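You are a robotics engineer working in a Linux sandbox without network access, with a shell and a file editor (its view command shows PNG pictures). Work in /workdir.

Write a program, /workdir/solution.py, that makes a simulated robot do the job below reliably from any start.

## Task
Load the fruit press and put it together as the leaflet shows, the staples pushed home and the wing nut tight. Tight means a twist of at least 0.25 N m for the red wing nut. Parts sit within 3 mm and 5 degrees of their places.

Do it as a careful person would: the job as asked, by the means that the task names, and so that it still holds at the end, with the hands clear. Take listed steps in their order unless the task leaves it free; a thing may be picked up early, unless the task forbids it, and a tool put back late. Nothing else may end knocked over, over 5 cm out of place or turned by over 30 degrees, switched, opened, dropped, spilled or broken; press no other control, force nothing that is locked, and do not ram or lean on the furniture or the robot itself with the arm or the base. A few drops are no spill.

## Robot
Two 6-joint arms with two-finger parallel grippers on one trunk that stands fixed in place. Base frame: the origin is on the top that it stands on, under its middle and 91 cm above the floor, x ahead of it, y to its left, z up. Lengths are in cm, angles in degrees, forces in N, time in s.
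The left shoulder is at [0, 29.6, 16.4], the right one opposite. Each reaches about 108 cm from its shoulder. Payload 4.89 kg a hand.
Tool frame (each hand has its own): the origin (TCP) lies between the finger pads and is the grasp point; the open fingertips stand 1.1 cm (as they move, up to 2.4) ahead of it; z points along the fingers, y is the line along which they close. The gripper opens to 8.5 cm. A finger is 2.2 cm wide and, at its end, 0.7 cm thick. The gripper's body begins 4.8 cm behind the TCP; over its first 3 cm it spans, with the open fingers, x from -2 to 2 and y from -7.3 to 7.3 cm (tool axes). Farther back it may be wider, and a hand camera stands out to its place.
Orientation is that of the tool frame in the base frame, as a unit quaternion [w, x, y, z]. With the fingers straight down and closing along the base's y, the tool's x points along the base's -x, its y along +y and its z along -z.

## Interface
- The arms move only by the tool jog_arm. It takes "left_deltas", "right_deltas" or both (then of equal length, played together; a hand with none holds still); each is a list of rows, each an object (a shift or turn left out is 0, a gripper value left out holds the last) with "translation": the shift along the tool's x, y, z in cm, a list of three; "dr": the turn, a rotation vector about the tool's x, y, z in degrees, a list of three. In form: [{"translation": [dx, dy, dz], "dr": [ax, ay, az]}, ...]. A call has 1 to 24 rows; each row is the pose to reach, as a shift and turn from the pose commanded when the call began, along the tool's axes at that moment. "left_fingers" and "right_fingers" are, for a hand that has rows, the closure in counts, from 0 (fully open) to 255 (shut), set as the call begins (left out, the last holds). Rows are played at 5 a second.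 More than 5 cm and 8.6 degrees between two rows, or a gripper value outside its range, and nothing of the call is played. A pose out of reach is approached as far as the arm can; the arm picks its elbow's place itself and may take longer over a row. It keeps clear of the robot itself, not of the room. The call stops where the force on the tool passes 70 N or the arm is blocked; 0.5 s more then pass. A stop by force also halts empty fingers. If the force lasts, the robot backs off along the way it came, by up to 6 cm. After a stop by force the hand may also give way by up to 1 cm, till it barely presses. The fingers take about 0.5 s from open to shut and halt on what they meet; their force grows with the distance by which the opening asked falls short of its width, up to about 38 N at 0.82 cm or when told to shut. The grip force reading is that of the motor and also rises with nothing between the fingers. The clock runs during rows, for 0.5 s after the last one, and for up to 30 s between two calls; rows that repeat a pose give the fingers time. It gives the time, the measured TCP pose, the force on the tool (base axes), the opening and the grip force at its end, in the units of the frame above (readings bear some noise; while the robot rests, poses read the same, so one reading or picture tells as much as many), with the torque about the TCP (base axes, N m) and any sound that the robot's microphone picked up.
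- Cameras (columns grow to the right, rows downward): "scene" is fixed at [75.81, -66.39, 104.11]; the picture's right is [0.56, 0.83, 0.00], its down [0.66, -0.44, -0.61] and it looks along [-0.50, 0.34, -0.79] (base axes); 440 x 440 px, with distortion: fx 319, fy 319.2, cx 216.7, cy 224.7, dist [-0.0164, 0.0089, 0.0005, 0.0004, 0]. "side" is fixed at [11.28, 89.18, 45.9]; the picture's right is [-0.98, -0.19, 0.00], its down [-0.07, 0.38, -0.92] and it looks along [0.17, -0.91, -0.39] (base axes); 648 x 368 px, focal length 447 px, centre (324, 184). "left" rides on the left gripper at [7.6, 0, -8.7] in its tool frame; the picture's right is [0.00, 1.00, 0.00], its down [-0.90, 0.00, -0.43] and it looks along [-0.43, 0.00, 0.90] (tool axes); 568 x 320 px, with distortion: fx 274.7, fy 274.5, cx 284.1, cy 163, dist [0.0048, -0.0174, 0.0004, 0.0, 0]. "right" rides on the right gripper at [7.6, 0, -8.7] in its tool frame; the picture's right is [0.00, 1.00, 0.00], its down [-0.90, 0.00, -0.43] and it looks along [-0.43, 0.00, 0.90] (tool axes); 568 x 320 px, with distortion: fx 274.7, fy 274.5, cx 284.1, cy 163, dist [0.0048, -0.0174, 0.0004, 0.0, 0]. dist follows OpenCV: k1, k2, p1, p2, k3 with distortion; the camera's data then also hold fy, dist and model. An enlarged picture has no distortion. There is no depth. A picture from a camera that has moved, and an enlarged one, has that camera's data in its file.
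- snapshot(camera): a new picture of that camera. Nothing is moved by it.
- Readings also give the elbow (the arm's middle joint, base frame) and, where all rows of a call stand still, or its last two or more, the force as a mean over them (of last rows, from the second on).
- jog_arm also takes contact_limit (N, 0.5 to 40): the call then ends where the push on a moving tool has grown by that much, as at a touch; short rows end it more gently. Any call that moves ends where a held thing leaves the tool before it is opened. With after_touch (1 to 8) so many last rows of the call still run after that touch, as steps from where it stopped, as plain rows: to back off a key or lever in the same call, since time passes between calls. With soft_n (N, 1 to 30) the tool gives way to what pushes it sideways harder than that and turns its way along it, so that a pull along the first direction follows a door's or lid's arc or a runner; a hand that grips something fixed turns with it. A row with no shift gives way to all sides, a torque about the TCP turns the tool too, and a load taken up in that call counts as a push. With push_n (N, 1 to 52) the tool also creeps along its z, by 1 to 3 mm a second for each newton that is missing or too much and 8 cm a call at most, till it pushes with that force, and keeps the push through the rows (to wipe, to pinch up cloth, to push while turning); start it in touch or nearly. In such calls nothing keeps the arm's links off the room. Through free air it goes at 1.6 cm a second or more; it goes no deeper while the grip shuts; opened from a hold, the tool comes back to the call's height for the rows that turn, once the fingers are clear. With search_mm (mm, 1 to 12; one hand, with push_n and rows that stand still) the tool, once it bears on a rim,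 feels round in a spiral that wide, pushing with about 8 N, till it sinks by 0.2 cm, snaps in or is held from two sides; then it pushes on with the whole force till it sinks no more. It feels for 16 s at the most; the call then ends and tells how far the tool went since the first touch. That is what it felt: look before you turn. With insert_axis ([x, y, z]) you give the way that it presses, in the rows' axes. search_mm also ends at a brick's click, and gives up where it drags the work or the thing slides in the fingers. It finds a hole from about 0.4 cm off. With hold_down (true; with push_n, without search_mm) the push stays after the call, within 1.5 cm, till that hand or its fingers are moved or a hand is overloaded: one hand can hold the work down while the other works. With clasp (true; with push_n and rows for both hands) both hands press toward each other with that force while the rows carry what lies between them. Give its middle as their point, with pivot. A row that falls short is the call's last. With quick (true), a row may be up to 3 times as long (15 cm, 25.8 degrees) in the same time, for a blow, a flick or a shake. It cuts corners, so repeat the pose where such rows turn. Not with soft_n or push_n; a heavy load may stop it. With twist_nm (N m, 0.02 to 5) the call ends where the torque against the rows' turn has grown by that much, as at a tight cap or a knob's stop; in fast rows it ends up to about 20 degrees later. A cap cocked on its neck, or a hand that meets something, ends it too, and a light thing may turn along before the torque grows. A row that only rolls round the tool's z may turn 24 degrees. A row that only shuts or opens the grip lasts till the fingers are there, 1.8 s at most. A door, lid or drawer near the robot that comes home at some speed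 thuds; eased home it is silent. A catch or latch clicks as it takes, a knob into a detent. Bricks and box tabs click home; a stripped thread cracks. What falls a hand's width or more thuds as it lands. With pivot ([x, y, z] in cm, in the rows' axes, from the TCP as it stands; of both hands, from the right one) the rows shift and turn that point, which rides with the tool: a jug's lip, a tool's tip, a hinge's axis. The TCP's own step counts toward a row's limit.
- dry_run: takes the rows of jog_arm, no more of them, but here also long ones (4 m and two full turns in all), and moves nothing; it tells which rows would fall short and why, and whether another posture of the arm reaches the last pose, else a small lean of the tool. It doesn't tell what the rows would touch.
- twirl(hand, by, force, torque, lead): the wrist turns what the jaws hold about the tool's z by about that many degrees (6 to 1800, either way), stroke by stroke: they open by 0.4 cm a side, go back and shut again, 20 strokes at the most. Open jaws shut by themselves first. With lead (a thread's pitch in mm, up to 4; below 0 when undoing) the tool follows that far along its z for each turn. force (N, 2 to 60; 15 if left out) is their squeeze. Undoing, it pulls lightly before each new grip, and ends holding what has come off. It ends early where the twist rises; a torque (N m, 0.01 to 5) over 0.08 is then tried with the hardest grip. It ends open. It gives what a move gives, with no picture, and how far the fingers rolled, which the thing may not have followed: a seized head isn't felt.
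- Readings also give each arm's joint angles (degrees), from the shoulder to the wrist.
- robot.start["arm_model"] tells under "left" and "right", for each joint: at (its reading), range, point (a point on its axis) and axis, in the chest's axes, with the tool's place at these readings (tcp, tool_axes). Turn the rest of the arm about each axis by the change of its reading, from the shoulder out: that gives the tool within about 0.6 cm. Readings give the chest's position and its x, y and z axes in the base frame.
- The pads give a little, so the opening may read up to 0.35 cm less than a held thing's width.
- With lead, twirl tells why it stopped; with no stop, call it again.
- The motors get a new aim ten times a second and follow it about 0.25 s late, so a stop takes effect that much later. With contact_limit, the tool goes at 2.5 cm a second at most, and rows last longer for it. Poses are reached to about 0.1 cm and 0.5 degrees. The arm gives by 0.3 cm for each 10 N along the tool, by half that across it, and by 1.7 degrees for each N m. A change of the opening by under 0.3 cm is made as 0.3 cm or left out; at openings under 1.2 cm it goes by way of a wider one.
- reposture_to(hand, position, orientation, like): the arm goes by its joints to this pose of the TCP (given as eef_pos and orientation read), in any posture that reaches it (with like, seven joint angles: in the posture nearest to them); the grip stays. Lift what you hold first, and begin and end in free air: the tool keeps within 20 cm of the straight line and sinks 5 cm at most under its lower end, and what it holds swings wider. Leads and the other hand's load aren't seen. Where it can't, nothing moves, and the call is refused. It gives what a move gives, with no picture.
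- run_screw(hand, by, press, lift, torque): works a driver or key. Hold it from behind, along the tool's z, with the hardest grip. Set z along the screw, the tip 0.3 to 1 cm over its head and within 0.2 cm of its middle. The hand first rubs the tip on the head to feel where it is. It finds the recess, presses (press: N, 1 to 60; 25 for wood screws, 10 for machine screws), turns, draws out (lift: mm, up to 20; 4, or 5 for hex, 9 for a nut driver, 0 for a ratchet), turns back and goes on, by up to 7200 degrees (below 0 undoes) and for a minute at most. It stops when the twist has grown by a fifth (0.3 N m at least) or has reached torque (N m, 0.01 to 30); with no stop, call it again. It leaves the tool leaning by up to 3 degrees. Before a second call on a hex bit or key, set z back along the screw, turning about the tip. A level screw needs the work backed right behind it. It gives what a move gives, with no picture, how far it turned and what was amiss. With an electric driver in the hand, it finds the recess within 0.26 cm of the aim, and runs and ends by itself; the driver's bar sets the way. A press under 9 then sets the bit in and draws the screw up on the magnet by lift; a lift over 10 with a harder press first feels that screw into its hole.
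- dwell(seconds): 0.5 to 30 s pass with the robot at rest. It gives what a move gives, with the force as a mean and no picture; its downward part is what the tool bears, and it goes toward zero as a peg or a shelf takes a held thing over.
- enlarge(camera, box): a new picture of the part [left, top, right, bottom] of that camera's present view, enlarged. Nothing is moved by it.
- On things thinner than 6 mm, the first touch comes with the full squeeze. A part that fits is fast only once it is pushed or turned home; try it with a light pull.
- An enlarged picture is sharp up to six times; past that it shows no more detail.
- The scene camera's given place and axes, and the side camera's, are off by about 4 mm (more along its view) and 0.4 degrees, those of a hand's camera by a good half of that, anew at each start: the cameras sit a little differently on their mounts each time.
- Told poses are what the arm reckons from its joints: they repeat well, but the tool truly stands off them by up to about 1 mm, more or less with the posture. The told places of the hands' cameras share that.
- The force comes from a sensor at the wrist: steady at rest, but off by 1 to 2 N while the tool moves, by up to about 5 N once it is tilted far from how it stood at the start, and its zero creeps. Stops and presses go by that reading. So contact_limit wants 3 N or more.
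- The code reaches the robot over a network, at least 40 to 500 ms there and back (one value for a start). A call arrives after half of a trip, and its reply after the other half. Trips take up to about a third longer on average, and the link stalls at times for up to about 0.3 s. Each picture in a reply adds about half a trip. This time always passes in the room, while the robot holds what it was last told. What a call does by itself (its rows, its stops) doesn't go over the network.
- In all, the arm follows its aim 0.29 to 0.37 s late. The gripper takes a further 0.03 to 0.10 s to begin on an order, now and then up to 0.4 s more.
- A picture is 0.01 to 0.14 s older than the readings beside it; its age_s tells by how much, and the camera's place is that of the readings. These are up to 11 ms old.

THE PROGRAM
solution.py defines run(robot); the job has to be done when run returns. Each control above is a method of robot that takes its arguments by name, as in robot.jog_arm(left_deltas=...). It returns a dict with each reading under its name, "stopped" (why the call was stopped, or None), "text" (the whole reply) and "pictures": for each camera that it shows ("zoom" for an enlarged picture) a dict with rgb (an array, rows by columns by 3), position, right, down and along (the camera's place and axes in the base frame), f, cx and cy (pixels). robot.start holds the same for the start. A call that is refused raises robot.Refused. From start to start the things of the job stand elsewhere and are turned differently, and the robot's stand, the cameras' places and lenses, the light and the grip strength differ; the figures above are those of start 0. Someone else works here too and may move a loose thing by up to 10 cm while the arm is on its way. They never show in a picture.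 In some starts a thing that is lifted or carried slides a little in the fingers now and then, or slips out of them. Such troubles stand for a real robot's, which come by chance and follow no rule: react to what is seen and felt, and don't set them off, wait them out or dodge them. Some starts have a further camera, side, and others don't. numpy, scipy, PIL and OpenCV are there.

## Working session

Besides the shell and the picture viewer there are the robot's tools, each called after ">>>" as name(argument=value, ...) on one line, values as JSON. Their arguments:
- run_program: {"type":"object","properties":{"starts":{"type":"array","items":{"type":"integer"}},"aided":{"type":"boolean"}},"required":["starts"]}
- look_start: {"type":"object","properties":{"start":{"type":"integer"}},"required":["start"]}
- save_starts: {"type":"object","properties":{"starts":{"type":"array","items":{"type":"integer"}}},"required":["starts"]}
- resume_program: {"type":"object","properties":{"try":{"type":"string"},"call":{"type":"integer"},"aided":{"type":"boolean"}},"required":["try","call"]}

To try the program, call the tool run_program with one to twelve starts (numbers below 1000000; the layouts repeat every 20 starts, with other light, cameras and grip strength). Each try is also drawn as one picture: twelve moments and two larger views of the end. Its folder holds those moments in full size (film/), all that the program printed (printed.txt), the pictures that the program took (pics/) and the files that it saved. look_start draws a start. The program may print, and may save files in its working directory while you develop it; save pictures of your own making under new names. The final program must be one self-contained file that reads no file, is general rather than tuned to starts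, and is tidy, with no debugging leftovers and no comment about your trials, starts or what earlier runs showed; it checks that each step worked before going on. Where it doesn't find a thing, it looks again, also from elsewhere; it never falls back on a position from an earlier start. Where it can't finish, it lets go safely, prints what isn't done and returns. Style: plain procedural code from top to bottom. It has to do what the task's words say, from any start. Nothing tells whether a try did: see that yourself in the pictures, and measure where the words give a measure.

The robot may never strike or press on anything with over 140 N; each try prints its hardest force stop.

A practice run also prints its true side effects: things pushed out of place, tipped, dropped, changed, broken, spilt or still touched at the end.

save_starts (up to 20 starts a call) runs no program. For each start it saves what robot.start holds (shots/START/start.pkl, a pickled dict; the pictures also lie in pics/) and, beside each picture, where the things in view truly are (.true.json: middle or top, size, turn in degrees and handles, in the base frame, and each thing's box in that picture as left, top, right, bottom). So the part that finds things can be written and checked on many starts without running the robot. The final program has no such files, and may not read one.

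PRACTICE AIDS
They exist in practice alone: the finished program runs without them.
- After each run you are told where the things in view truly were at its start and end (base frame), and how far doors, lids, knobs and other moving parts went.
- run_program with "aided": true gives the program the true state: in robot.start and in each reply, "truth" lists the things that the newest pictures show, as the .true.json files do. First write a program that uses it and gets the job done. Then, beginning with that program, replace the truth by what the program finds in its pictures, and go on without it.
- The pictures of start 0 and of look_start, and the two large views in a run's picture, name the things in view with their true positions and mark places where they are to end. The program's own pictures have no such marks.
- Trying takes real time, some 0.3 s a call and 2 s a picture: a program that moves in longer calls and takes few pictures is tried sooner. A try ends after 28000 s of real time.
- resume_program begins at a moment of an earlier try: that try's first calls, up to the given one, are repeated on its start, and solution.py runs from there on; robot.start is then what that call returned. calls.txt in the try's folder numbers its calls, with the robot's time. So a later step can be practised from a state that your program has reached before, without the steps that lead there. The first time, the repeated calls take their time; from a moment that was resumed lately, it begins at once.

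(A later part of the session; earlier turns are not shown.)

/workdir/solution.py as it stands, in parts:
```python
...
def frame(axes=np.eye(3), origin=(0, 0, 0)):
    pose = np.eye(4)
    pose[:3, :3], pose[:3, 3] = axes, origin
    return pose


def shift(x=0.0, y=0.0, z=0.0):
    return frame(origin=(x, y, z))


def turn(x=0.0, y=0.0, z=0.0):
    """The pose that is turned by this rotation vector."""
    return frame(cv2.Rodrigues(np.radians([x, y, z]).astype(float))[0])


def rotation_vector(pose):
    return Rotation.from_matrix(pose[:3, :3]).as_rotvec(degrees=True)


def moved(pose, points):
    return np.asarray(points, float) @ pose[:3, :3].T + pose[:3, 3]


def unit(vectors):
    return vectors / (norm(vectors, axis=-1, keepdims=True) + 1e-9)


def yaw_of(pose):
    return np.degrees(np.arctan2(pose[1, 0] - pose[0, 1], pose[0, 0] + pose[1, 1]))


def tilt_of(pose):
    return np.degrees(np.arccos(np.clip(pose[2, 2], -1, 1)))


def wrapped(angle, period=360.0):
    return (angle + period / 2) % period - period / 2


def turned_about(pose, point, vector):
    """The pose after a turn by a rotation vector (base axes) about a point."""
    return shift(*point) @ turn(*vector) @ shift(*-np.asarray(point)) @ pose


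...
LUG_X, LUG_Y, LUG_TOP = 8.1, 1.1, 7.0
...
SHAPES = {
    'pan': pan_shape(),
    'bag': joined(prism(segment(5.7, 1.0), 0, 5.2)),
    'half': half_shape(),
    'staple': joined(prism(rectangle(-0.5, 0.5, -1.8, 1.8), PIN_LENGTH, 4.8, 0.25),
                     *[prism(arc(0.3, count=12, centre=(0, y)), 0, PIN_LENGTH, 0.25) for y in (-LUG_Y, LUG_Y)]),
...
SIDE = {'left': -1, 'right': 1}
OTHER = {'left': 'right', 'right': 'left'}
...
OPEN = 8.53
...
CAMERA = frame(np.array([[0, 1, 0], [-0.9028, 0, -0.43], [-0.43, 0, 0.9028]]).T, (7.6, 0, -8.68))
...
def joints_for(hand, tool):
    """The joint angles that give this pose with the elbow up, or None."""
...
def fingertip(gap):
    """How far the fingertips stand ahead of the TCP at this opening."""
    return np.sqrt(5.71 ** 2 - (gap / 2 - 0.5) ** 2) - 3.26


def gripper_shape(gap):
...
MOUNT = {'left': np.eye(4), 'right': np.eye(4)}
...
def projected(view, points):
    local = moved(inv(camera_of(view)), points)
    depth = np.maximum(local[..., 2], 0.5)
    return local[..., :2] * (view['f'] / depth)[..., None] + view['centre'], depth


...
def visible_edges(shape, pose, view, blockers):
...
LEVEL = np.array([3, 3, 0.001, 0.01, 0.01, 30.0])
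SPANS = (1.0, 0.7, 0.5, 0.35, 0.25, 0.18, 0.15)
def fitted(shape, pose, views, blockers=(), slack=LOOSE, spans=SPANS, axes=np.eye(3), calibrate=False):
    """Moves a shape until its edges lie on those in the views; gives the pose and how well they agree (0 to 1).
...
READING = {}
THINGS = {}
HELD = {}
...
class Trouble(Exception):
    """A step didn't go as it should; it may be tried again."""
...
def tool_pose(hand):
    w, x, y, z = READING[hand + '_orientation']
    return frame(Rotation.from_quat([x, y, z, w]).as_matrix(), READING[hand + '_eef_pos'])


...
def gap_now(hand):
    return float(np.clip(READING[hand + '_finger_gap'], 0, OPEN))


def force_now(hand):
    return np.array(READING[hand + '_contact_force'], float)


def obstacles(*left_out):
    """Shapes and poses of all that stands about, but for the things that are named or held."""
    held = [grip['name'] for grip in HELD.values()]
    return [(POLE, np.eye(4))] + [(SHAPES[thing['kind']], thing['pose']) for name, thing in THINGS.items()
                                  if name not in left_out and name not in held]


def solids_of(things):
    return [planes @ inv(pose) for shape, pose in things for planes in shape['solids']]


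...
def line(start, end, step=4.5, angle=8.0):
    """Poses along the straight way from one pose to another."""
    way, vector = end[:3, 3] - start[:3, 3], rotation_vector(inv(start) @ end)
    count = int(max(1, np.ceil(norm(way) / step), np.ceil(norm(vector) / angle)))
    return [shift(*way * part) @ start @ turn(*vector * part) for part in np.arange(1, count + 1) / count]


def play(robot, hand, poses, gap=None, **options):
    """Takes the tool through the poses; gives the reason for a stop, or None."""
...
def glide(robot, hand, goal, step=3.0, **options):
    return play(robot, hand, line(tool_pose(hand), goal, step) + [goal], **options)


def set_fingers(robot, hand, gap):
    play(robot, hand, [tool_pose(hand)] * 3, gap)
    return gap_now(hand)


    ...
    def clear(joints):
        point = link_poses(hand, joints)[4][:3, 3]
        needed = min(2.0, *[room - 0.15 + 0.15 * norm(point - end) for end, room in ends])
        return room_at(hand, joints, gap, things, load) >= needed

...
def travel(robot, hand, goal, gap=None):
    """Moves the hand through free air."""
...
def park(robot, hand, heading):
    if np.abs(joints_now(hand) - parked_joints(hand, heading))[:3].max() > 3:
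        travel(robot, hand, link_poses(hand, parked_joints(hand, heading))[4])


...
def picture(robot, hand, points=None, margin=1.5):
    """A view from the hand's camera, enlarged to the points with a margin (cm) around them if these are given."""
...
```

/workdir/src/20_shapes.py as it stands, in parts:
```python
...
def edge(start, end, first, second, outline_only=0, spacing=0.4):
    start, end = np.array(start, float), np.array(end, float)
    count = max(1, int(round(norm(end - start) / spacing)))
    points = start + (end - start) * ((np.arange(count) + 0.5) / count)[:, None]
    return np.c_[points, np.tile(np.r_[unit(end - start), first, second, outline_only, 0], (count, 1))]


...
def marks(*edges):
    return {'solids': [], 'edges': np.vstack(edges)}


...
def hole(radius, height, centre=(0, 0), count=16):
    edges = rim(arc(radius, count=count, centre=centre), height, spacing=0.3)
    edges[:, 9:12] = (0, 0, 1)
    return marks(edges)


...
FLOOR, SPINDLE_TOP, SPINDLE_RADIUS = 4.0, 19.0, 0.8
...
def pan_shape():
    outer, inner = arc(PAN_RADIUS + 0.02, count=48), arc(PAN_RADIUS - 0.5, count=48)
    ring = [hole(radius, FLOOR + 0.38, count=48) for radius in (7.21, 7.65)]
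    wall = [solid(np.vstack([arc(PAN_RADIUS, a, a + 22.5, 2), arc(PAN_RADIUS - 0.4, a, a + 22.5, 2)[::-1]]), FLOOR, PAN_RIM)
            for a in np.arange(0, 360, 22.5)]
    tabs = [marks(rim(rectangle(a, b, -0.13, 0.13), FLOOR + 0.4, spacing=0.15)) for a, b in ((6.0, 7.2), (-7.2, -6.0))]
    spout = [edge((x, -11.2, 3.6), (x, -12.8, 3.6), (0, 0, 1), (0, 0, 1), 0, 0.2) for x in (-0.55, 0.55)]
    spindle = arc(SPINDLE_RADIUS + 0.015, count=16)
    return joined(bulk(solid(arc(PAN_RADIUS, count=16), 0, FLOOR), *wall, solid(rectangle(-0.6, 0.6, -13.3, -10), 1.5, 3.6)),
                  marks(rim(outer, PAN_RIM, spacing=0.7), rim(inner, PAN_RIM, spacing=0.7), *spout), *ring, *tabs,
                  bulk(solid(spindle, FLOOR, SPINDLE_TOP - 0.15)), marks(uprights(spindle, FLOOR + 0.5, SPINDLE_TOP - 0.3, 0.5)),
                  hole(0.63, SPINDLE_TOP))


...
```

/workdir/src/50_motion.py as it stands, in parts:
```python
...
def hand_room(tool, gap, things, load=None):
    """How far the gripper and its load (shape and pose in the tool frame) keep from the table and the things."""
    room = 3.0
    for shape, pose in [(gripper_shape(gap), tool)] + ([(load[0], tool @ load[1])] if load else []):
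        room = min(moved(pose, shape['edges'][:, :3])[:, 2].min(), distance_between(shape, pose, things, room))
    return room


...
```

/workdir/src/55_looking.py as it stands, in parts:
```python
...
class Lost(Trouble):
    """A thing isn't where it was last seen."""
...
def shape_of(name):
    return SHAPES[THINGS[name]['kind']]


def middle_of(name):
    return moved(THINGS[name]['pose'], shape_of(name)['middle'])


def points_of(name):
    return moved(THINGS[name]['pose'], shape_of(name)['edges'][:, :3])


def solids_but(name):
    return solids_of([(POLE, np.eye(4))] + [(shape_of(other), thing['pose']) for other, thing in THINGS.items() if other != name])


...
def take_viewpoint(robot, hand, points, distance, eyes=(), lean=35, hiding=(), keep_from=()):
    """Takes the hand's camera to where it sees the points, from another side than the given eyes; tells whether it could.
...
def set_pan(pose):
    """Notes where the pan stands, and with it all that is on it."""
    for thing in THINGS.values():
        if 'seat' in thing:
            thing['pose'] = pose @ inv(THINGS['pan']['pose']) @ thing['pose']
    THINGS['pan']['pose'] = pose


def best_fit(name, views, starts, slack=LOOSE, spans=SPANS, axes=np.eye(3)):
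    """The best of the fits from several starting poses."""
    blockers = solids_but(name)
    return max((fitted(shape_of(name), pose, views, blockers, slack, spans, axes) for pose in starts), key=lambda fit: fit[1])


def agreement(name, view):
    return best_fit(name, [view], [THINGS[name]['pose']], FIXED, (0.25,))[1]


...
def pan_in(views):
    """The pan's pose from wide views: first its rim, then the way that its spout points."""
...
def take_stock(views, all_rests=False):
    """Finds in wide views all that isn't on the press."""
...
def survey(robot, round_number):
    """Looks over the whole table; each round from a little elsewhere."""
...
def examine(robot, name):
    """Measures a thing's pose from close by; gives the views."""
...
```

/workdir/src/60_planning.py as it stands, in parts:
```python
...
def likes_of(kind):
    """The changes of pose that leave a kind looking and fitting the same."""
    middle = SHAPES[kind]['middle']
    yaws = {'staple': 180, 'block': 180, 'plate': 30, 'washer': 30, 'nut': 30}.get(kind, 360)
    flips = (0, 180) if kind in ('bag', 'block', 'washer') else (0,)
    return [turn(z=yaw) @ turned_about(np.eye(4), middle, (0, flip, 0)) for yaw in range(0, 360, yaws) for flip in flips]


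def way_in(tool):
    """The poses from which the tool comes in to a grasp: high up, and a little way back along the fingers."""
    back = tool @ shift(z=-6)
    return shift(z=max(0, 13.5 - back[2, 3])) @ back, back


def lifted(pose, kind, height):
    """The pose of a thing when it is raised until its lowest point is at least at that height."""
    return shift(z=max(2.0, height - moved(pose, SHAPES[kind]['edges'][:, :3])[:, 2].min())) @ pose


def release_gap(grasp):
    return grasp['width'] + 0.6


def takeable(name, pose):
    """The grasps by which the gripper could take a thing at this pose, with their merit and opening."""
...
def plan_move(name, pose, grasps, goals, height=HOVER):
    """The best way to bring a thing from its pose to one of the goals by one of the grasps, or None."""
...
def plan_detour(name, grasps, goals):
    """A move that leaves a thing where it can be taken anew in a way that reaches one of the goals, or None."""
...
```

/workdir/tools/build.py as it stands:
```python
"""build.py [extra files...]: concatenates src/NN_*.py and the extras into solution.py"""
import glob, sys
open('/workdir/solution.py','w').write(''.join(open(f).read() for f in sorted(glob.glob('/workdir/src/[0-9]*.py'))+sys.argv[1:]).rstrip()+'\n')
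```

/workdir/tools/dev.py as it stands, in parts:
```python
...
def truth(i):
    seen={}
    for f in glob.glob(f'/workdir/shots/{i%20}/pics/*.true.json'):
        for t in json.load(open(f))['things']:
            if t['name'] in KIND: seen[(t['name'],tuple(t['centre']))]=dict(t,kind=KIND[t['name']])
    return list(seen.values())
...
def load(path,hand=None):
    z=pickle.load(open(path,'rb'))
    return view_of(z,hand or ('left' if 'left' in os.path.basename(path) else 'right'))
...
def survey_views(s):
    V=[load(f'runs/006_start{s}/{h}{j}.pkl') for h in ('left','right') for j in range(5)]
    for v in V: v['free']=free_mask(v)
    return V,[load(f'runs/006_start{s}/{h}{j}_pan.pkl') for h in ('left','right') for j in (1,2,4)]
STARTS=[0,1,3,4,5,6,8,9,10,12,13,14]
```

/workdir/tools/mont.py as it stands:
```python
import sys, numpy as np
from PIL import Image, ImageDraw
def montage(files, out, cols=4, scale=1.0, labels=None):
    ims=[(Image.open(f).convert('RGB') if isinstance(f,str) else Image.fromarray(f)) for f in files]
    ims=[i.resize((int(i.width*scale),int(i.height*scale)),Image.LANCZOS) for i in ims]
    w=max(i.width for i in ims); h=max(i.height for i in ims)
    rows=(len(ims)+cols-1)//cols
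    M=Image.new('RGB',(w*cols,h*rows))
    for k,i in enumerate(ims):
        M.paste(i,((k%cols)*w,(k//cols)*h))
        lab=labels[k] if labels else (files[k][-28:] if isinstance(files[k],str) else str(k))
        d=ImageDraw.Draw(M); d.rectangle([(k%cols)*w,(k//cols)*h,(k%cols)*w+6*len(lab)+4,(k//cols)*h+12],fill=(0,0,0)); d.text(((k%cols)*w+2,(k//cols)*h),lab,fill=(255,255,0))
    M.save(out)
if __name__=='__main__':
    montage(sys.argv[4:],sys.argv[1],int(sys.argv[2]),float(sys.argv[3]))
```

```bash
cd /workdir && cat > src/70_handling.py <<'E'


# ---------------------------------------------------------------- taking and setting down

IN_HAND = np.array([1, 0.1, 1, 2, 15, 2.0])
NUDGED = np.array([1, 1, 0.001, 0.01, 0.01, 0.5])
ANCHOR = np.array([0.03, 0.03, 0.03, 0.001, 0.001, 0.001])


def holds(hand):
    return hand in HELD and gap_now(hand) > max(0.2, HELD[hand]['grasp']['width'] - 0.8)


def follow(hand):
    """Notes where the held thing is now; gives its name."""
    name = HELD[hand]['name']
    if not holds(hand):
        raise Lost('the %s has slipped out' % name)
    THINGS[name]['pose'] = tool_pose(hand) @ HELD[hand]['pose']
    return name


def tool_for(hand, pose):
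    return pose @ inv(HELD[hand]['pose'])


def measure_held(hand, views):
    """Finds how the thing sits in the fingers."""
    name, tool = follow(hand), tool_pose(hand)
    pose, pads = THINGS[name]['pose'], moved(tool, (0, 0, 1))
    starts = [pose] + [turned_about(pose, pads, angle * tool[:3, 1]) for angle in (-8, 8, -18, 18)]
    pose, score = best_fit(name, views, starts, IN_HAND, SPANS, tool[:3, :3])
    if score < 0.6 * FAIR:
        raise Trouble('the %s is not to be seen in the fingers' % name)
    THINGS[name]['pose'], HELD[hand]['pose'] = pose, inv(tool) @ pose


def ease(robot, hand, goal, what, limit=8):
    """Moves straight and slowly to a pose that should be reached without a touch."""
    if glide(robot, hand, goal, 1.0, contact_limit=limit):
        raise Trouble('the %s hand was stopped %s' % (hand, what))


def touch_down(robot, hand, goal, limit=6):
    """Lowers the tool until it bears on something, a little past the goal at most; gives how far above the goal that was."""
    near = shift(z=0.8) @ goal
    if tool_pose(hand)[2, 3] < near[2, 3] + 0.3 or not glide(robot, hand, near, 0.4, contact_limit=limit):
        play(robot, hand, line(tool_pose(hand), shift(z=-0.35) @ goal, 0.11), contact_limit=limit)
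    return tool_pose(hand)[2, 3] - goal[2, 3]


def take(robot, name, move, views):
    """Grips a thing and lifts it."""
    hand, grasp, thing = move['hand'], move['grasp'], THINGS[name]
    park(robot, OTHER[hand], move['parking'])
    travel(robot, hand, way_in(thing['pose'] @ grasp['pose'])[0], grasp['opening'])
    view = picture(robot, hand, points_of(name))
    if agreement(name, view) < 0.35 * thing['score']:
        raise Lost('the %s has been moved' % name)
    thing['pose'] = best_fit(name, views + [view], [thing['pose']], spans=SPANS[3:])[0]
    tool = thing['pose'] @ grasp['pose']
    READING['tried'].append((thing['kind'], grasp['number']))
    ease(robot, hand, way_in(tool)[1], 'above the ' + name)
    ease(robot, hand, tool, 'on its way to the ' + name)
    thing.pop('seat', None)
    set_fingers(robot, hand, 0)
    HELD[hand] = {'name': name, 'grasp': grasp, 'pose': inv(tool_pose(hand)) @ thing['pose'], 'origin': thing['pose']}
    if not holds(hand) or gap_now(hand) > grasp['width'] + 0.6:
        del HELD[hand]
        raise Trouble('the fingers did not close on the %s as they should' % name)
    ease(robot, hand, shift(z=3) @ tool, 'lifting the ' + name, 25)
    glide(robot, hand, tool_for(hand, lifted(thing['pose'], thing['kind'], 11)))
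    measure_held(hand, [picture(robot, hand, points_of(follow(hand)), 2.5)])
    READING['tried'].pop()


def let_go(robot, hand):
    """Opens the fingers a little and draws them back."""
    gap = release_gap(HELD[hand]['grasp'])
    follow(hand)
    del HELD[hand]
    set_fingers(robot, hand, gap)
    withdraw(robot, hand)


def withdraw(robot, hand):
    high, back = way_in(tool_pose(hand))
    play(robot, hand, line(tool_pose(hand), back, 1.0) + line(back, high, 2.0) + [high])


def set_down(robot, hand, goal):
    """Leaves the held thing on the table or a board."""
    name = follow(hand)
    travel(robot, hand, tool_for(hand, lifted(goal, THINGS[name]['kind'], 11)))
    measure_held(hand, [picture(robot, hand, points_of(follow(hand)), 2.5)])
    touch_down(robot, hand, tool_for(hand, goal))
    let_go(robot, hand)


# ---------------------------------------------------------------- seating parts on the press

def on_press(name):
    return inv(THINGS['pan']['pose']) @ THINGS[name]['pose']


def seated(kind):
    return [name for name, thing in THINGS.items() if thing['kind'] == kind and thing.get('seat') is not None]


def misfit(name, seat):
    """How far a part is from a seat: the distance, and the angle."""
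    kind, pose, middle = THINGS[name]['kind'], on_press(name), shape_of(name)['middle']
    angles = [norm(rotation_vector(inv(seat @ like) @ pose)) for like in likes_of(kind)]
    if kind in ('plate', 'washer', 'nut'):
        angles = [tilt_of(pose @ like) for like in likes_of(kind)]
    return norm(moved(pose, middle) - moved(seat, middle)), min(angles)


def aim_for(kind, place):
    """Where exactly to bring a part: staples and half-moon boards go by how the basket stands."""
    halves = [on_press(name) for name in seated('half')]
    if kind == 'staple':
        lugs = np.vstack([moved(half, [(-LUG_X, LUG_Y, LUG_TOP), (LUG_X, LUG_Y, LUG_TOP)]) for half in halves])
        first, second = lugs[lugs[:, 0] * place[0, 3] > 0]
        yaw = wrapped(np.degrees(np.arctan2(*(second - first)[1::-1])) - 90, 180)
        return shift(*(first + second)[:2] / 2, place[2, 3]) @ turn(z=yaw) @ frame(place[:3, :3])
    if kind == 'moon':
        half = max(halves, key=lambda half: half[1, 1] * place[1, 1])
        return shift(0.7 * half[0, 3], 0.5 * half[1, 3]) @ place @ shift(y=0.04)
    return place


def watch(robot, hand, name, places):
    """Brings the other hand's camera to where it sees a part at these places in the press frame; gives the hands that watch."""
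    poses = [THINGS['pan']['pose'] @ place for place in places]
    tools = [tool_for(hand, pose) for pose in poses]
    ways = [joints_for(hand, tool) for tool in tools + [way_in(tools[-1])[0]]]
    if any(joints is None for joints in ways):
        raise Trouble('the %s arm cannot bring the %s to its seat as it holds it' % (hand, name))
    hiding = solids_but(name) + solids_of([(gripper_shape(gap_now(hand)), tools[1])])
    points = moved(poses[1], shape_of(name)['edges'][:, :3])
    came = take_viewpoint(robot, OTHER[hand], points, 31, [(tools[1] @ CAMERA)[:3, 3]], 58, hiding, ways)
    return [hand, OTHER[hand]] if came else [hand]


def sight_pan(robot, hands):
    """Measures the pan anew; gives for each camera the small shift that makes it see the pan just there."""
    views = [picture(robot, hand, points_of('pan'), 0.7) for hand in hands]
    pose, score = best_fit('pan', views, [THINGS['pan']['pose']], NUDGED)
    if score < 0.6 * FAIR:
        raise Lost('the pan is not where it was seen')
    set_pan(pose)
    return {view['hand']: pose @ inv(best_fit('pan', [view], [pose], ANCHOR, SPANS[-3:])[0]) for view in views}


def anchored_views(robot, anchors, name):
    views = [picture(robot, hand, points_of(name)) for hand in anchors]
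    return [{**view, 'told': anchors[view['hand']] @ view['told']} for view in views]


def bring_to_seat(robot, hand, place):
    """Carries the held part over its seat and lowers it until it bears; gives the watching cameras and the height that is left."""
    name = follow(hand)
    kind = THINGS[name]['kind']
    aim = aim_for(kind, place)
    above = shift(z=TASK[kind][1]) @ aim
    aside = shift(*0.5 * unit(moved(aim, shape_of(name)['middle']) * (1, 1, 0))) @ above if kind in ('bag', 'half', 'moon', 'block') else above
    high = lifted(aside, kind, HOVER)

    def tool_at(pose):
        return tool_for(hand, THINGS['pan']['pose'] @ pose)

    travel(robot, hand, tool_at(high))
    hands = watch(robot, hand, follow(hand), [high, aside, aim])
    anchors = sight_pan(robot, hands)
    measure_held(hand, anchored_views(robot, anchors, name))
    if hand_room(tool_at(aim), gap_now(hand) + 0.4, obstacles()) < -0.05:
        raise Trouble('the %s has turned too far in the fingers' % name)
    glide(robot, hand, tool_at(high))
    ease(robot, hand, tool_at(aside), 'lowering the ' + name)
    for _ in range(3):
        measure_held(hand, anchored_views(robot, anchors, follow(hand)))
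        ease(robot, hand, tool_at(above), 'over the seat of the ' + name)
        left = touch_down(robot, hand, tool_at(aim))
        follow(hand)
        if left < {'staple': 2.4, 'nut': 2.1}.get(kind, 0.25):
            return anchors, left
        glide(robot, hand, tool_at(above), 1.0)
    raise Trouble('the %s does not go down to its seat' % name)


def check_seat(robot, anchors, name, seat):
    """Measures a part that was let go on the press, and notes it as seated if it sits well."""
    anchors = sight_pan(robot, list(anchors))
    THINGS[name]['seat'] = None
    pose, score = best_fit(name, anchored_views(robot, anchors, name), [THINGS[name]['pose']])
    if score < 0.6 * FAIR:
        raise Trouble('the %s is not to be seen on its seat' % name)
    THINGS[name]['pose'] = pose
    distance, angle = misfit(name, TASK[THINGS[name]['kind']][0][seat])
    if distance > 0.24 or angle > 3.5:
        raise Trouble('the %s sits %.1f mm and %.0f degrees off' % (name, 10 * distance, angle))
    THINGS[name]['seat'] = seat
E
cat > src/80_job.py <<'E'


# ---------------------------------------------------------------- the job

def push_staple(robot, hand):
    for force in (15, 30, 45):
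        play(robot, hand, [tool_pose(hand)] * 6, push_n=force)
        print('   push', force, READING['text'][:300])
    let_go(robot, hand)


def run_nut_down(robot, hand):
    raise Trouble('not yet')


def install(robot, name):
    """Brings one part to a free seat of its kind."""
    kind = THINGS[name]['kind']
    free = [seat for seat in range(len(TASK[kind][0])) if seat not in [THINGS[other]['seat'] for other in seated(kind)]]
    places = [(seat, TASK[kind][0][seat] @ like) for seat in free for like in likes_of(kind)]
    for _ in range(3):
        views = examine(robot, name)
        goals, grasps = [THINGS['pan']['pose'] @ place for _, place in places], takeable(name, THINGS[name]['pose'])
        move = plan_move(name, THINGS[name]['pose'], grasps, goals)
        if move:
            break
        detour = plan_detour(name, grasps, goals)
        if not detour:
            raise Trouble('there is no way to take the %s' % name)
        take(robot, name, detour, views)
        set_down(robot, detour['hand'], detour['goal'])
    else:
        raise Trouble('the %s cannot be taken so that it reaches its seat' % name)
    hand, (seat, place) = move['hand'], next(entry for entry, goal in zip(places, goals) if goal is move['goal'])
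    take(robot, name, move, views)
    anchors, _ = bring_to_seat(robot, hand, place)
    {'staple': push_staple, 'nut': run_nut_down}.get(kind, let_go)(robot, hand)
    check_seat(robot, anchors, name, seat)


def recover(robot):
    """Puts aside what is still held and takes both hands up."""
    for hand in list(HELD):
        if holds(hand):
            name = follow(hand)
            kind = THINGS[name]['kind']
            height = HOVER if norm(on_press(name)[:2, 3]) < 16 else 11
            glide(robot, hand, tool_for(hand, lifted(THINGS[name]['pose'], kind, height)), 1.0)
            set_down(robot, hand, HELD[hand]['origin'])
        HELD.pop(hand, None)
    for hand in SIDE:
        if tool_pose(hand)[2, 3] < 22:
            set_fingers(robot, hand, min(gap_now(hand) + 0.6, OPEN))
            withdraw(robot, hand)


def build(robot):
    """Works through the leaflet; gives what is left undone."""
    surveys, stale = READING.get('surveys', 0), 'pan' not in THINGS
    for kind, (seats, _) in TASK.items():
        troubles = 0
        while len(seated(kind)) < len(seats):
            try:
                if stale:
                    surveys += 1
                    survey(robot, surveys - 1)
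                    stale = False
                loose = [name for name, thing in THINGS.items() if thing['kind'] == kind and name not in seated(kind)]
                if not loose:
                    raise Lost('a %s is not to be seen' % kind)
                install(robot, max(loose, key=lambda name: ('seat' in THINGS[name], THINGS[name]['score'])))
            except Trouble as trouble:
                print(trouble)
                troubles += 1
                stale = stale or isinstance(trouble, Lost)
                recover(robot)
                if troubles > 2:
                    return kind
    return None


def run(robot):
    begin(robot)
    READING['tried'] = []
    undone = build(robot)
    print('left undone from the %s on' % undone if undone else 'the press is put together')
E
cat > tools/debug.py <<'E'


# ================================================================ DEBUG (never in the final program)
import pickle as _pk, time as _tm, os as _os, traceback as _tb
np.set_printoptions(precision=2, suppress=True, linewidth=200)
_KIND={'fruit press pan':'pan','press basket half':'half','basket staple':'staple','apple pulp bag':'bag','half moon board':'moon','pressing block':'block','pressure plate':'plate','brass thrust washer':'washer','red wing nut':'nut'}
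_D={'calls':0,'n':0,'truth':[],'log':open('log.txt','w')}
_print=print
def _log(*a):
    _print('[%d %.0fs]'%(_D['calls'],READING.get('time',0)),*a,file=_D['log'],flush=True)
def print(*a):
    _log('PRINT',*a); _print('[%d]'%_D['calls'],*a)
class _Proxy:
    def __init__(s,r): s.r=r; s.start=r.start; s.Refused=r.Refused
    def __getattr__(s,k):
        def f(**kw):
            _D['calls']+=1
            out=getattr(s.r,k)(**kw)
            if out.get('truth'): _D['truth']=out['truth']
            if out.get('stopped'):
                h='left' if 'left_deltas' in kw else 'right'
                _log('STOP',h,out['stopped'][:70],'F',out[h+'_contact_force'],'T',out[h+'_torque'],'gap',out[h+'_finger_gap'])
            return out
        return f
def _vs(name,pose=None):
    t=THINGS[name]; pose=t['pose'] if pose is None else pose; k=t['kind']
    c=moved(pose,SHAPES[k]['middle'] if k!='pan' else (0,-1.25,9.5))
    s='%s yaw %.1f tilt %.1f'%(c,yaw_of(pose),tilt_of(pose))
    T=[x for x in _D['truth'] if _KIND.get(x['name'])==k]
    if T:
        x=min(T,key=lambda x:norm(c-x['centre'])); s+=' | err %s true yaw %.0f tilt %.0f'%(c-x['centre'],x['yaw'],x['tilt'])
    return s
def _shot(tag,name,views):
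    ims=[]
    for v in views:
        im=(255*(v['rgb']/255.)**0.75).astype(np.uint8).copy()
        e=visible_edges(shape_of(name),THINGS[name]['pose'],v,solids_but(name))
        for p in projected(v,moved(THINGS[name]['pose'],e[:,:3]))[0]: cv2.circle(im,(int(p[0]*16),int(p[1]*16)),14,(0,255,255),-1,cv2.LINE_AA,4)
        ims.append(cv2.resize(im[::-1,::-1],(568,320)))
    if ims: cv2.imwrite('d%03d_%s_%s.jpg'%(_D['calls'],tag,name.replace(' ','')),np.hstack(ims)[...,::-1],[1,88])
def _strip(views): return [{k:x for k,x in v.items() if k not in('tones','slopes')} for v in views]
def _wrap(fname,before=None,after=None):
    f=globals()[fname]
    def g(*a,**k):
        if before: before(*a,**k)
        try: r=f(*a,**k)
        except Trouble:
            if after and fname in('measure_held',): _shot('FAIL',HELD[a[0]]['name'],a[1])
            raise
        if after: after(r,*a,**k)
        return r
    globals()[fname]=g
def _state(*a):
    _pk.dump((THINGS,HELD,MOUNT,{k:READING[k] for k in READING if k in('calibrated','tried','surveys')},_D['calls']),open('state%d.pkl'%_D['calls'],'wb'))
    _log('=== state',*a[1:])
def _bf(r,name,views,*a,**k): _D['last']=(name,views,r[1])
_wrap('best_fit',after=_bf)
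_wrap('install',before=_state)
_wrap('take_stock',before=lambda views,*a:_pk.dump((_strip(views),THINGS,MOUNT,_D['truth']),open('survey%d.pkl'%_D['calls'],'wb')),
      after=lambda r,*a:[_log('stock',n,'%.2f'%t.get('score',0),_vs(n)) for n,t in THINGS.items() if t['kind']!='holder'])
_wrap('calibrate',after=lambda r,*a:_log('mount',*['%s %s %s'%(h,M[:3,3],rotation_vector(M)) for h,M in MOUNT.items()]))
def _ex(r,robot,name): _log('examine',name,len(r),'%.2f'%THINGS[name]['score'],_vs(name)); _shot('ex',name,r)
_wrap('examine',after=_ex)
_wrap('agreement',after=lambda r,name,view:(_log('agreement %.2f'%r),r<0.3 and _shot('agree',name,[view])))
def _tk(robot,name,m,views):
    g=m['grasp']; _log('take',name,m['hand'],m['parking'],'tip',moved(g['pose'],(0,0,fingertip(g['width']))),'tilt %.0f'%(180-tilt_of(m['goal']@g['pose'])),'open %.1f'%g['opening'])
_wrap('take',before=_tk)
def _mh(r,hand,views):
    n=HELD[hand]['name']; d=HELD[hand]['pose']@HELD[hand]['grasp']['pose']
    _log('held',n,len(views),'%.2f'%_D['last'][2],'gap %.2f'%gap_now(hand),'slip',d[:3,3],rotation_vector(d),_vs(n)); _shot('held',n,views)
_wrap('measure_held',after=_mh)
_wrap('sight_pan',after=lambda r,*a:_log('pan',_vs('pan'),*['%s %s'%(h,(M@THINGS['pan']['pose']-THINGS['pan']['pose'])[:3,3]) for h,M in r.items()]))
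_wrap('touch_down',after=lambda r,robot,hand,*a:_log('touch %.2f'%r,force_now(hand)))
def _mf(r,name,seat): _log('seat',name,'%.2f'%_D['last'][2],'off %.2f %.1f'%r,on_press(name)[:3,3],_vs(name)); _shot('seat',name,_D['last'][1])
_wrap('misfit',after=_mf)
_wrap('plan_detour',after=lambda r,name,*a:_log('detour',name,r and (r['hand'],r['goal'][:3,3])))
_run,_begin=run,begin
def begin(robot):
    _begin(robot)
    if RESUME:
        T,H,M,R,c=_pk.load(open(RESUME,'rb')); THINGS.update(T); HELD.update(H); MOUNT.update(M); READING.update(R); _D['calls']=c
def run(robot):
    try: _run(_Proxy(robot))
    except Exception: _log(_tb.format_exc()); _print(_tb.format_exc()[-700:])
    _log('cpu %.0f'%_tm.process_time())
E
cat > tools/mk.sh <<'E'
#!/bin/bash
# mk.sh [state.pkl] [extra.py]: debug build
cd /workdir
if [ -n "$1" ] && [ "$1" != "-" ]; then echo "RESUME='/workdir/$1'" > /tmp/res.py; else echo "RESUME=None" > /tmp/res.py; fi
python3 tools/build.py tools/debug.py /tmp/res.py $2 && python3 -m pyflakes solution.py 2>/dev/null | head; python3 -m py_compile solution.py
E
chmod +x tools/mk.sh; tools/mk.sh
cat > /tmp/a.py <<'E'
exec(open('/workdir/tools/dev.py').read())
from multiprocessing import Pool
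cv2.setNumThreads(1)
def one(s):
    MOUNT.update(left=np.eye(4),right=np.eye(4)); THINGS.clear()
    V,Z=survey_views(s); T=truth(s); t0=time.time()
    P=pan_in(V); THINGS['pan']={'kind':'pan','pose':P}
    for _ in range(2): set_pan(fitted(SHAPES['pan'],THINGS['pan']['pose'],V+Z,slack=LEVEL,calibrate=True)[0])
    take_stock(V); out=[]
    for t in T:
        k=t['kind']; m=lambda n: middle_of(n) if k!='pan' else moved(THINGS[n]['pose'],(0,-1.25,9.5))
        c=[(norm(m(n)-t['centre']),n) for n in THINGS if THINGS[n]['kind']==k]
        d,n=min(c) if c else (99,None)
        if d>0.45: out.append('%s %.1f(%.2f)'%(k,d,THINGS[n].get('score',0) if n else 0))
    return '%2d %.0fs '%(s,time.time()-t0)+' | '.join(out)+'  min %s'%str(min((round(float(t['score']),2),n) for n,t in THINGS.items() if 'score' in t))
with Pool(2) as p: print('\n'.join(p.map(one,STARTS)))
E
OMP_NUM_THREADS=1 OPENBLAS_NUM_THREADS=1 python3 /tmp/a.py 2>&1 | tail -14
```

```text
 0 19s pan 3.6(0.00) | half 99.0(0.00) | staple 76.6(0.16) | bag 2.2(0.21) | moon 99.0(0.00) | block 36.0(0.18) | half 99.0(0.00) | staple 81.6(0.16) | bag 27.2(0.21) | moon 99.0(0.00) | block 1.1(0.18) | plate 99.0(0.00) | nut 99.0(0.00) | leaflet 0.7(0.29)  min (0.16, 'block 2')
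 1 18s pan 3.6(0.00) | half 99.0(0.00) | staple 1.7(0.16) | bag 99.0(0.00) | moon 99.0(0.00) | block 99.0(0.00) | half 99.0(0.00) | staple 6.7(0.16) | bag 99.0(0.00) | moon 99.0(0.00) | block 99.0(0.00) | plate 99.0(0.00) | washer 99.0(0.00) | nut 99.0(0.00) | leaflet 1.0(0.24)  min (0.13, 'staple 2')
 3 19s pan 4.1(0.00) | half 14.8(0.19) | staple 5.0(0.14) | bag 99.0(0.00) | moon 37.5(0.14) | block 26.3(0.20) | half 1.5(0.19) | bag 99.0(0.00) | moon 1.6(0.14) | block 1.3(0.20) | plate 99.0(0.00) | washer 99.0(0.00) | nut 99.0(0.00) | leaflet 0.8(0.27)  min (0.13, 'block 2')
 4 18s pan 3.6(0.00) | half 99.0(0.00) | staple 99.0(0.00) | bag 99.0(0.00) | moon 15.9(0.13) | block 19.1(0.27) | half 99.0(0.00) | staple 99.0(0.00) | bag 99.0(0.00) | moon 1.3(0.13) | block 1.0(0.27) | plate 99.0(0.00) | washer 99.0(0.00) | nut 99.0(0.00) | leaflet 0.7(0.27)  min (0.13, 'moon 1')
 5 18s pan 3.6(0.00) | half 2.0(0.14) | staple 99.0(0.00) | bag 1.1(0.17) | moon 27.5(0.14) | block 99.0(0.00) | half 18.1(0.14) | staple 99.0(0.00) | bag 32.0(0.17) | moon 1.1(0.14) | block 99.0(0.00) | plate 99.0(0.00) | washer 99.0(0.00) | nut 99.0(0.00) | leaflet 0.8(0.36)  min (0.14, 'half 1')
 6 19s pan 3.6(0.00) | half 99.0(0.00) | staple 10.3(0.12) | bag 99.0(0.00) | moon 99.0(0.00) | block 66.7(0.13) | half 99.0(0.00) | staple 7.1(0.12) | bag 99.0(0.00) | moon 99.0(0.00) | block 43.1(0.13) | plate 99.0(0.00) | washer 99.0(0.00) | nut 99.0(0.00) | leaflet 0.9(0.24)  min (0.12, 'staple 2')
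 8 19s pan 3.6(0.00) | half 99.0(0.00) | staple 1.8(0.14) | bag 1.9(0.19) | moon 53.5(0.14) | block 38.2(0.16) | half 99.0(0.00) | staple 6.7(0.14) | bag 30.5(0.19) | moon 54.5(0.14) | block 50.8(0.16) | plate 99.0(0.00) | washer 99.0(0.00) | nut 99.0(0.00) | leaflet 0.8(0.28)  min (0.13, 'board 2')
 9 19s pan 3.6(0.00) | half 99.0(0.00) | staple 99.0(0.00) | bag 99.0(0.00) | moon 99.0(0.00) | block 99.0(0.00) | half 99.0(0.00) | staple 99.0(0.00) | bag 99.0(0.00) | moon 99.0(0.00) | block 99.0(0.00) | plate 99.0(0.00) | washer 99.0(0.00) | nut 18.4(0.16) | leaflet 0.6(0.34)  min (0.16, 'nut')
10 18s pan 3.6(0.00) | half 99.0(0.00) | staple 83.8(0.17) | bag 99.0(0.00) | moon 99.0(0.00) | block 2.0(0.32) | half 99.0(0.00) | staple 88.8(0.17) | bag 99.0(0.00) | moon 99.0(0.00) | block 28.6(0.32) | plate 1.8(0.15) | washer 2.0(0.29) | nut 1.6(0.25) | leaflet 1.1(0.27)  min (0.13, 'board 2')
12 20s pan 3.6(0.00) | half 1.1(0.20) | staple 64.6(0.13) | bag 25.7(0.16) | moon 99.0(0.00) | block 44.7(0.15) | half 22.6(0.20) | staple 69.6(0.13) | bag 2.8(0.16) | moon 99.0(0.00) | block 30.7(0.15) | plate 99.0(0.00) | washer 99.0(0.00) | nut 99.0(0.00) | leaflet 0.6(0.31)  min (0.13, 'staple 2')
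13 19s pan 3.6(0.00) | half 99.0(0.00) | staple 61.2(0.13) | bag 99.0(0.00) | moon 49.7(0.15) | block 99.0(0.00) | half 99.0(0.00) | staple 66.1(0.13) | bag 99.0(0.00) | moon 55.1(0.15) | block 99.0(0.00) | plate 99.0(0.00) | washer 1.0(0.21) | nut 99.0(0.00) | leaflet 0.8(0.25)  min (0.13, 'staple 1')
14 20s pan 3.6(0.00) | half 99.0(0.00) | staple 74.1(0.15) | bag 0.7(0.27) | moon 0.9(0.31) | block 21.3(0.24) | half 99.0(0.00) | staple 78.8(0.15) | bag 36.3(0.27) | moon 0.7(0.23) | block 1.0(0.24) | plate 3.0(0.14) | washer 2.4(0.30) | nut 1.9(0.15) | leaflet 0.9(0.35)  min (0.13, 'board 2')
```

```bash
cd /workdir && python3 - <<'E'
s=open('src/20_shapes.py').read()
s=s.replace("""                  hole(0.63, SPINDLE_TOP))""","""                  hole(0.63, SPINDLE_TOP), marks(edge((-1, 0, 0), (1, 0, 0), (0, 0, -1), (0, 0, -1))))""")
open('src/20_shapes.py','w').write(s)
E
cp /tmp/a.py tools/t_stock.py; OMP_NUM_THREADS=1 OPENBLAS_NUM_THREADS=1 python3 /tmp/a.py 2>&1 | tail -14
```

```text
 0 21s bag 0.7(0.33) | half 1.4(0.22) | plate 0.5(0.36) | washer 0.7(0.36) | nut 0.5(0.32)  min (0.2, 'half 2')
 1 20s half 17.6(0.39) | leaflet 0.5(0.43)  min (0.29, 'staple 2')
 3 21s moon 0.7(0.29) | washer 0.6(0.36)  min (0.19, 'half 2')
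 4 19s bag 1.0(0.27)  min (0.2, 'half 2')
 5 20s bag 0.5(0.28) | staple 0.5(0.13) | bag 0.5(0.21) | moon 0.6(0.18)  min (0.13, 'staple 2')
 6 20s half 4.8(0.14) | block 31.3(0.42) | leaflet 0.9(0.29)  min (0.14, 'half 2')
 8 20s half 20.2(0.32) | bag 30.2(0.36) | leaflet 0.7(0.45)  min (0.21, 'staple 2')
 9 20s staple 4.8(0.28) | moon 25.7(0.52)  min (0.17, 'staple 2')
10 20s block 29.8(0.40) | plate 0.7(0.33)  min (0.22, 'staple 2')
12 21s half 1.1(0.18) | leaflet 0.7(0.39)  min (0.12, 'staple 2')
13 20s half 0.5(0.28) | bag 0.6(0.30) | block 30.6(0.42) | leaflet 0.8(0.43)  min (0.2, 'staple 2')
14 21s half 14.4(0.23) | half 1.4(0.23) | moon 19.9(0.47) | block 22.1(0.35)  min (0.16, 'moon 2')
```

```bash
cd /workdir && tools/mk.sh
```

```text
(no output)
```

>>> run_program(starts=[0], aided=true)

```text
start 0: the program ran to its end; ended at 345 s after 159 calls; force stops 0; side effects: none; picture: runs/008_start0/film.png
truly, at the start (base frame, cm): fruit press pan middle [37.4, -0.8, 9.5], turned -88.0 degrees; press basket half middle [48.0, 35.0, 5.5], turned -88.0 degrees; basket staple middle [25.4, 31.3, 4.0], turned -93.0 degrees; apple pulp bag middle [36.4, -49.4, 2.6], turned -1.0 degrees; half moon board middle [17.9, -33.1, 2.2], turned -46.0 degrees; pressing block middle [37.9, 41.2, 2.0], turned 111.0 degrees; press basket half middle [34.3, 26.3, 5.5], turned -93.0 degrees; basket staple middle [25.7, 36.3, 4.0], turned -93.0 degrees; apple pulp bag middle [35.1, -20.6, 3.8], turned -112.0 degrees; half moon board middle [17.1, -9.6, 1.4], turned -68.0 degrees; pressing block middle [13.5, 15.1, 1.2], turned -93.0 degrees; pressure plate middle [23.1, -47.3, 2.0], turned -12.0 degrees; brass thrust washer middle [34.1, -42.0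, 2.2], turned -89.0 degrees; red wing nut middle [34.0, -35.2, 2.7], turned 1.0 degrees; fruit press leaflet middle [62.2, -1.5, 13.3], turned -92.0 degrees
truly, at the end (base frame, cm): fruit press pan middle [37.4, -0.8, 9.5], turned -88.0 degrees; press basket half middle [48.0, 35.0, 5.5], turned -88.0 degrees; basket staple middle [25.4, 31.3, 4.0], turned -93.0 degrees; apple pulp bag middle [45.1, -49.1, 2.6], turned -14.0 degrees; half moon board middle [17.9, -33.1, 2.2], turned -46.0 degrees; pressing block middle [37.9, 41.2, 2.0], turned 111.0 degrees; press basket half middle [34.3, 26.3, 5.5], turned -93.0 degrees; basket staple middle [25.7, 36.3, 4.0], turned -93.0 degrees; apple pulp bag middle [35.3, -0.9, 6.6], turned 89.0 degrees; half moon board middle [17.1, -9.6, 1.4], turned -68.0 degrees; pressing block middle [13.5, 15.1, 1.2], turned -93.0 degrees; pressure plate middle [23.1, -47.3, 2.0], turned -12.0 degrees; brass thrust washer middle [34.1, -42.0, 2.2], turned -89.0 degrees; red wing nut middle [34.0, -35.2, 2.7], turned 1.0 degrees; dark press board middle [35.5, -31.5, 1.6], turned -89.0 degrees
[3] the left arm fell short (None)
[129] the bag 2 has turned too far in the fingers
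[157] the fingers did not close on the bag 2 as they should
[159] left undone from the bag on
```

```bash
cd /workdir && cut -c1-190 runs/008_start0/log.txt | awk '!/stock/ || NR>22'; ls runs/008_start0/*.jpg | xargs -n1 basename | tr '\n' ' '
```

```text
[3 7s] PRINT the left arm fell short (None)
[66 138s] mount left [-0.   -0.11  0.25] [ 0.08  0.07 -0.08] right [ 0.06 -0.01 -0.16] [-0.09 -0.19  0.33]
[66 138s] stock board 2 0.43 [ 35.38 -31.51   0.6 ] yaw 90.8 tilt 0.0
[66 138s] stock plate 0.48 [ 22.96 -47.27   2.1 ] yaw -4.2 tilt 11.9 | err [-0.14  0.03  0.1 ] true yaw -12 tilt 11
[66 138s] stock nut 0.41 [ 33.89 -35.2    2.9 ] yaw 0.2 tilt 1.0 | err [-0.11 -0.    0.2 ] true yaw 1 tilt 0
[66 138s] stock washer 0.44 [ 33.95 -41.99   2.29] yaw -1.6 tilt 2.4 | err [-0.15  0.01  0.09] true yaw -89 tilt 0
[66 138s] stock staple 1 0.35 [25.46 31.23  4.07] yaw 85.1 tilt 1.3 | err [ 0.06 -0.07  0.07] true yaw -93 tilt 0
[66 138s] stock staple 2 0.32 [25.73 36.32  3.91] yaw -92.4 tilt 2.6 | err [ 0.03  0.02 -0.09] true yaw -93 tilt 0
[66 138s] stock moon 1 0.42 [ 17.79 -33.12   2.29] yaw -45.8 tilt 7.9 | err [-0.11 -0.02  0.09] true yaw -46 tilt 8
[66 138s] stock moon 2 0.41 [16.98 -9.5   1.46] yaw -67.7 tilt 0.8 | err [-0.12  0.1   0.06] true yaw -68 tilt 0
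[66 138s] stock bag 1 0.44 [ 34.97 -20.63   3.93] yaw -112.2 tilt 1.2 | err [-0.13 -0.03  0.13] true yaw -112 tilt 0
[66 138s] stock bag 2 0.36 [ 36.27 -49.36   2.79] yaw -0.4 tilt 1.1 | err [-0.13  0.04  0.19] true yaw -1 tilt 0
[66 138s] stock half 1 0.36 [48.11 34.94  5.43] yaw -88.4 tilt 0.6 | err [ 0.11 -0.06 -0.07] true yaw -88 tilt 0
[66 138s] stock half 2 0.30 [34.37 26.26  5.35] yaw 66.7 tilt 179.0 | err [ 0.07 -0.04 -0.15] true yaw -93 tilt 0
[66 138s] stock block 1 0.55 [37.87 41.1   1.82] yaw 109.9 tilt 17.2 | err [-0.03 -0.1  -0.18] true yaw 111 tilt 17
[66 138s] stock block 2 0.49 [13.47 14.98  1.11] yaw 86.8 tilt 1.2 | err [-0.03 -0.12 -0.09] true yaw -93 tilt 0
[66 138s] === state bag 1
[75 181s] examine bag 1 3 0.69 [ 35.04 -20.58   3.79] yaw -112.1 tilt 0.5 | err [-0.06  0.02 -0.01] true yaw -112 tilt 0
[75 181s] take bag 1 right 60 tip [-2.2   3.32  2.06] tilt 25 open 6.4
[77 184s] agreement 0.64
[83 195s] held bag 1 1 0.69 gap 4.56 slip [-0.03 -0.01  0.22] [ 0.62 -1.07 -0.34] [ 34.92 -20.74  13.55] yaw -111.9 tilt 0.9 | err [-0.08 -0.04 -0.05] true yaw -112 tilt 0
[89 209s] pan [37.35 -0.94  9.5 ] yaw -88.2 tilt 0.0 | err [-0.05 -0.14  0.  ] true yaw -88 tilt 0 right [ 0.03 -0.01  0.01] left [-0.04  0.01 -0.02]
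[91 209s] held bag 1 2 0.72 gap 4.56 slip [-0.02  0.05  0.21] [ 1.04 -0.95 -0.2 ] [34.73 -0.94 24.02] yaw 91.1 tilt 0.4 | err [ 0.03  0.06 -0.08] true yaw 91 tilt 1
[95 218s] held bag 1 2 0.70 gap 4.56 slip [0.05 0.11 0.14] [ 1.53 -0.83 -0.92] [34.66 -1.04  7.64] yaw 92.2 tilt 0.7 | err [-0.04 -0.04 -0.06] true yaw 92 tilt 1
[97 220s] STOP right stopped in row 12 (right hand): the force on the tool changed by as mu F [0.9, 0.7, -2.3] T [-0.1, 0.12, 0.08] gap 4.51
[97 223s] touch 0.02 [ 0.9  0.7 -2.3]
[101 226s] pan [37.38 -0.95  9.5 ] yaw -88.4 tilt 0.0 | err [-0.02 -0.15  0.  ] true yaw -88 tilt 0 right [ 0.01 -0.01 -0.01] left [-0.02  0.01 -0.02]
[103 226s] seat bag 1 0.71 off 0.14 2.7 [0.2  0.02 3.96] [35.25 -1.13  6.52] yaw 89.3 tilt 1.4 | err [-0.05 -0.23 -0.08] true yaw 89 tilt 0
[103 226s] === state bag 2
[112 249s] examine bag 2 3 0.63 [ 36.45 -49.29   2.58] yaw -0.7 tilt 0.5 | err [ 0.05  0.11 -0.02] true yaw -1 tilt 0
[112 249s] take bag 2 right 60 tip [2.2  3.32 1.88] tilt 15 open 6.4
[114 253s] agreement 0.52
[120 264s] held bag 2 1 0.73 gap 4.56 slip [ 0.22  0.08 -0.02] [ 1.24 -1.03 -0.17] [ 36.18 -49.22  13.68] yaw -0.2 tilt 1.0 | err [-0.12 -0.02 -0.02] true yaw 0 tilt 0
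[127 277s] pan [37.35 -0.97  9.5 ] yaw -88.6 tilt 0.0 | err [-0.05 -0.17  0.  ] true yaw -88 tilt 0 right [ 0.   -0.01 -0.  ] left [ 0.    0.01 -0.01]
[129 277s] held bag 2 2 0.68 gap 4.56 slip [ 0.32  0.1  -0.15] [ 1.36 -6.96 -0.36] [42.52 -0.97 23.9 ] yaw -87.9 tilt 5.6 | err [ 0.02  0.03 -0.2 ] true yaw -88 tilt 1
[129 277s] PRINT the bag 2 has turned too far in the fingers
[133 284s] held bag 2 1 0.72 gap 4.56 slip [0.17 0.09 0.01] [ 1.35  0.49 -0.  ] [ 36.38 -49.32  13.87] yaw -1.0 tilt 7.8 | err [-0.12 -0.02  0.07] true yaw -1 tilt 7
[136 291s] STOP right stopped in row 10 (right hand): the force on the tool changed by as mu F [0.0, 0.0, -0.5] T [-0.03, 0.09, -0.01] gap 4.56
[136 294s] touch 0.10 [ 0.   0.  -0.5]
[142 305s] === state bag 2
[151 326s] examine bag 2 3 0.62 [ 36.51 -49.13   2.61] yaw -0.9 tilt 0.4 | err [0.01 0.07 0.01] true yaw -1 tilt 0
[151 326s] take bag 2 right 60 tip [2.2  3.32 1.88] tilt 15 open 6.4
[154 333s] agreement 0.52
[157 341s] PRINT the fingers did not close on the bag 2 as they should
[159 345s] PRINT left undone from the bag on
[159 345s] cpu 70
d075_ex_bag1.jpg d083_held_bag1.jpg d091_held_bag1.jpg d095_held_bag1.jpg d103_seat_bag1.jpg d112_ex_bag2.jpg d120_held_bag2.jpg d129_held_bag2.jpg d133_held_bag2.jpg d151_ex_bag2.jpg 
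```

```bash
cd /workdir && cat > tools/j.py <<'E'
"""j.py RUN scale n1 n2...: stacks debug overlays into v/a.png"""
import sys,glob,cv2,numpy as np
ims=[cv2.imread(f) for n in sys.argv[3:] for f in sorted(glob.glob('/workdir/runs/%s/d%03d_*.jpg'%(sys.argv[1],int(n))))]
w=max(i.shape[1] for i in ims)
im=np.vstack([np.pad(i,((0,2),(0,w-i.shape[1]),(0,0))) for i in ims]); k=float(sys.argv[2])
cv2.imwrite('/workdir/v/a.png',cv2.resize(im,None,fx=k,fy=k,interpolation=cv2.INTER_AREA))
E
python3 tools/j.py 008_start0 1 95 103 129; head -4 runs/008_start0/calls.txt
```

```text
1 2.0 s jog_arm
2 5.9 s jog_arm
3 6.8 s jog_arm
4 8.3 s jog_arm
```

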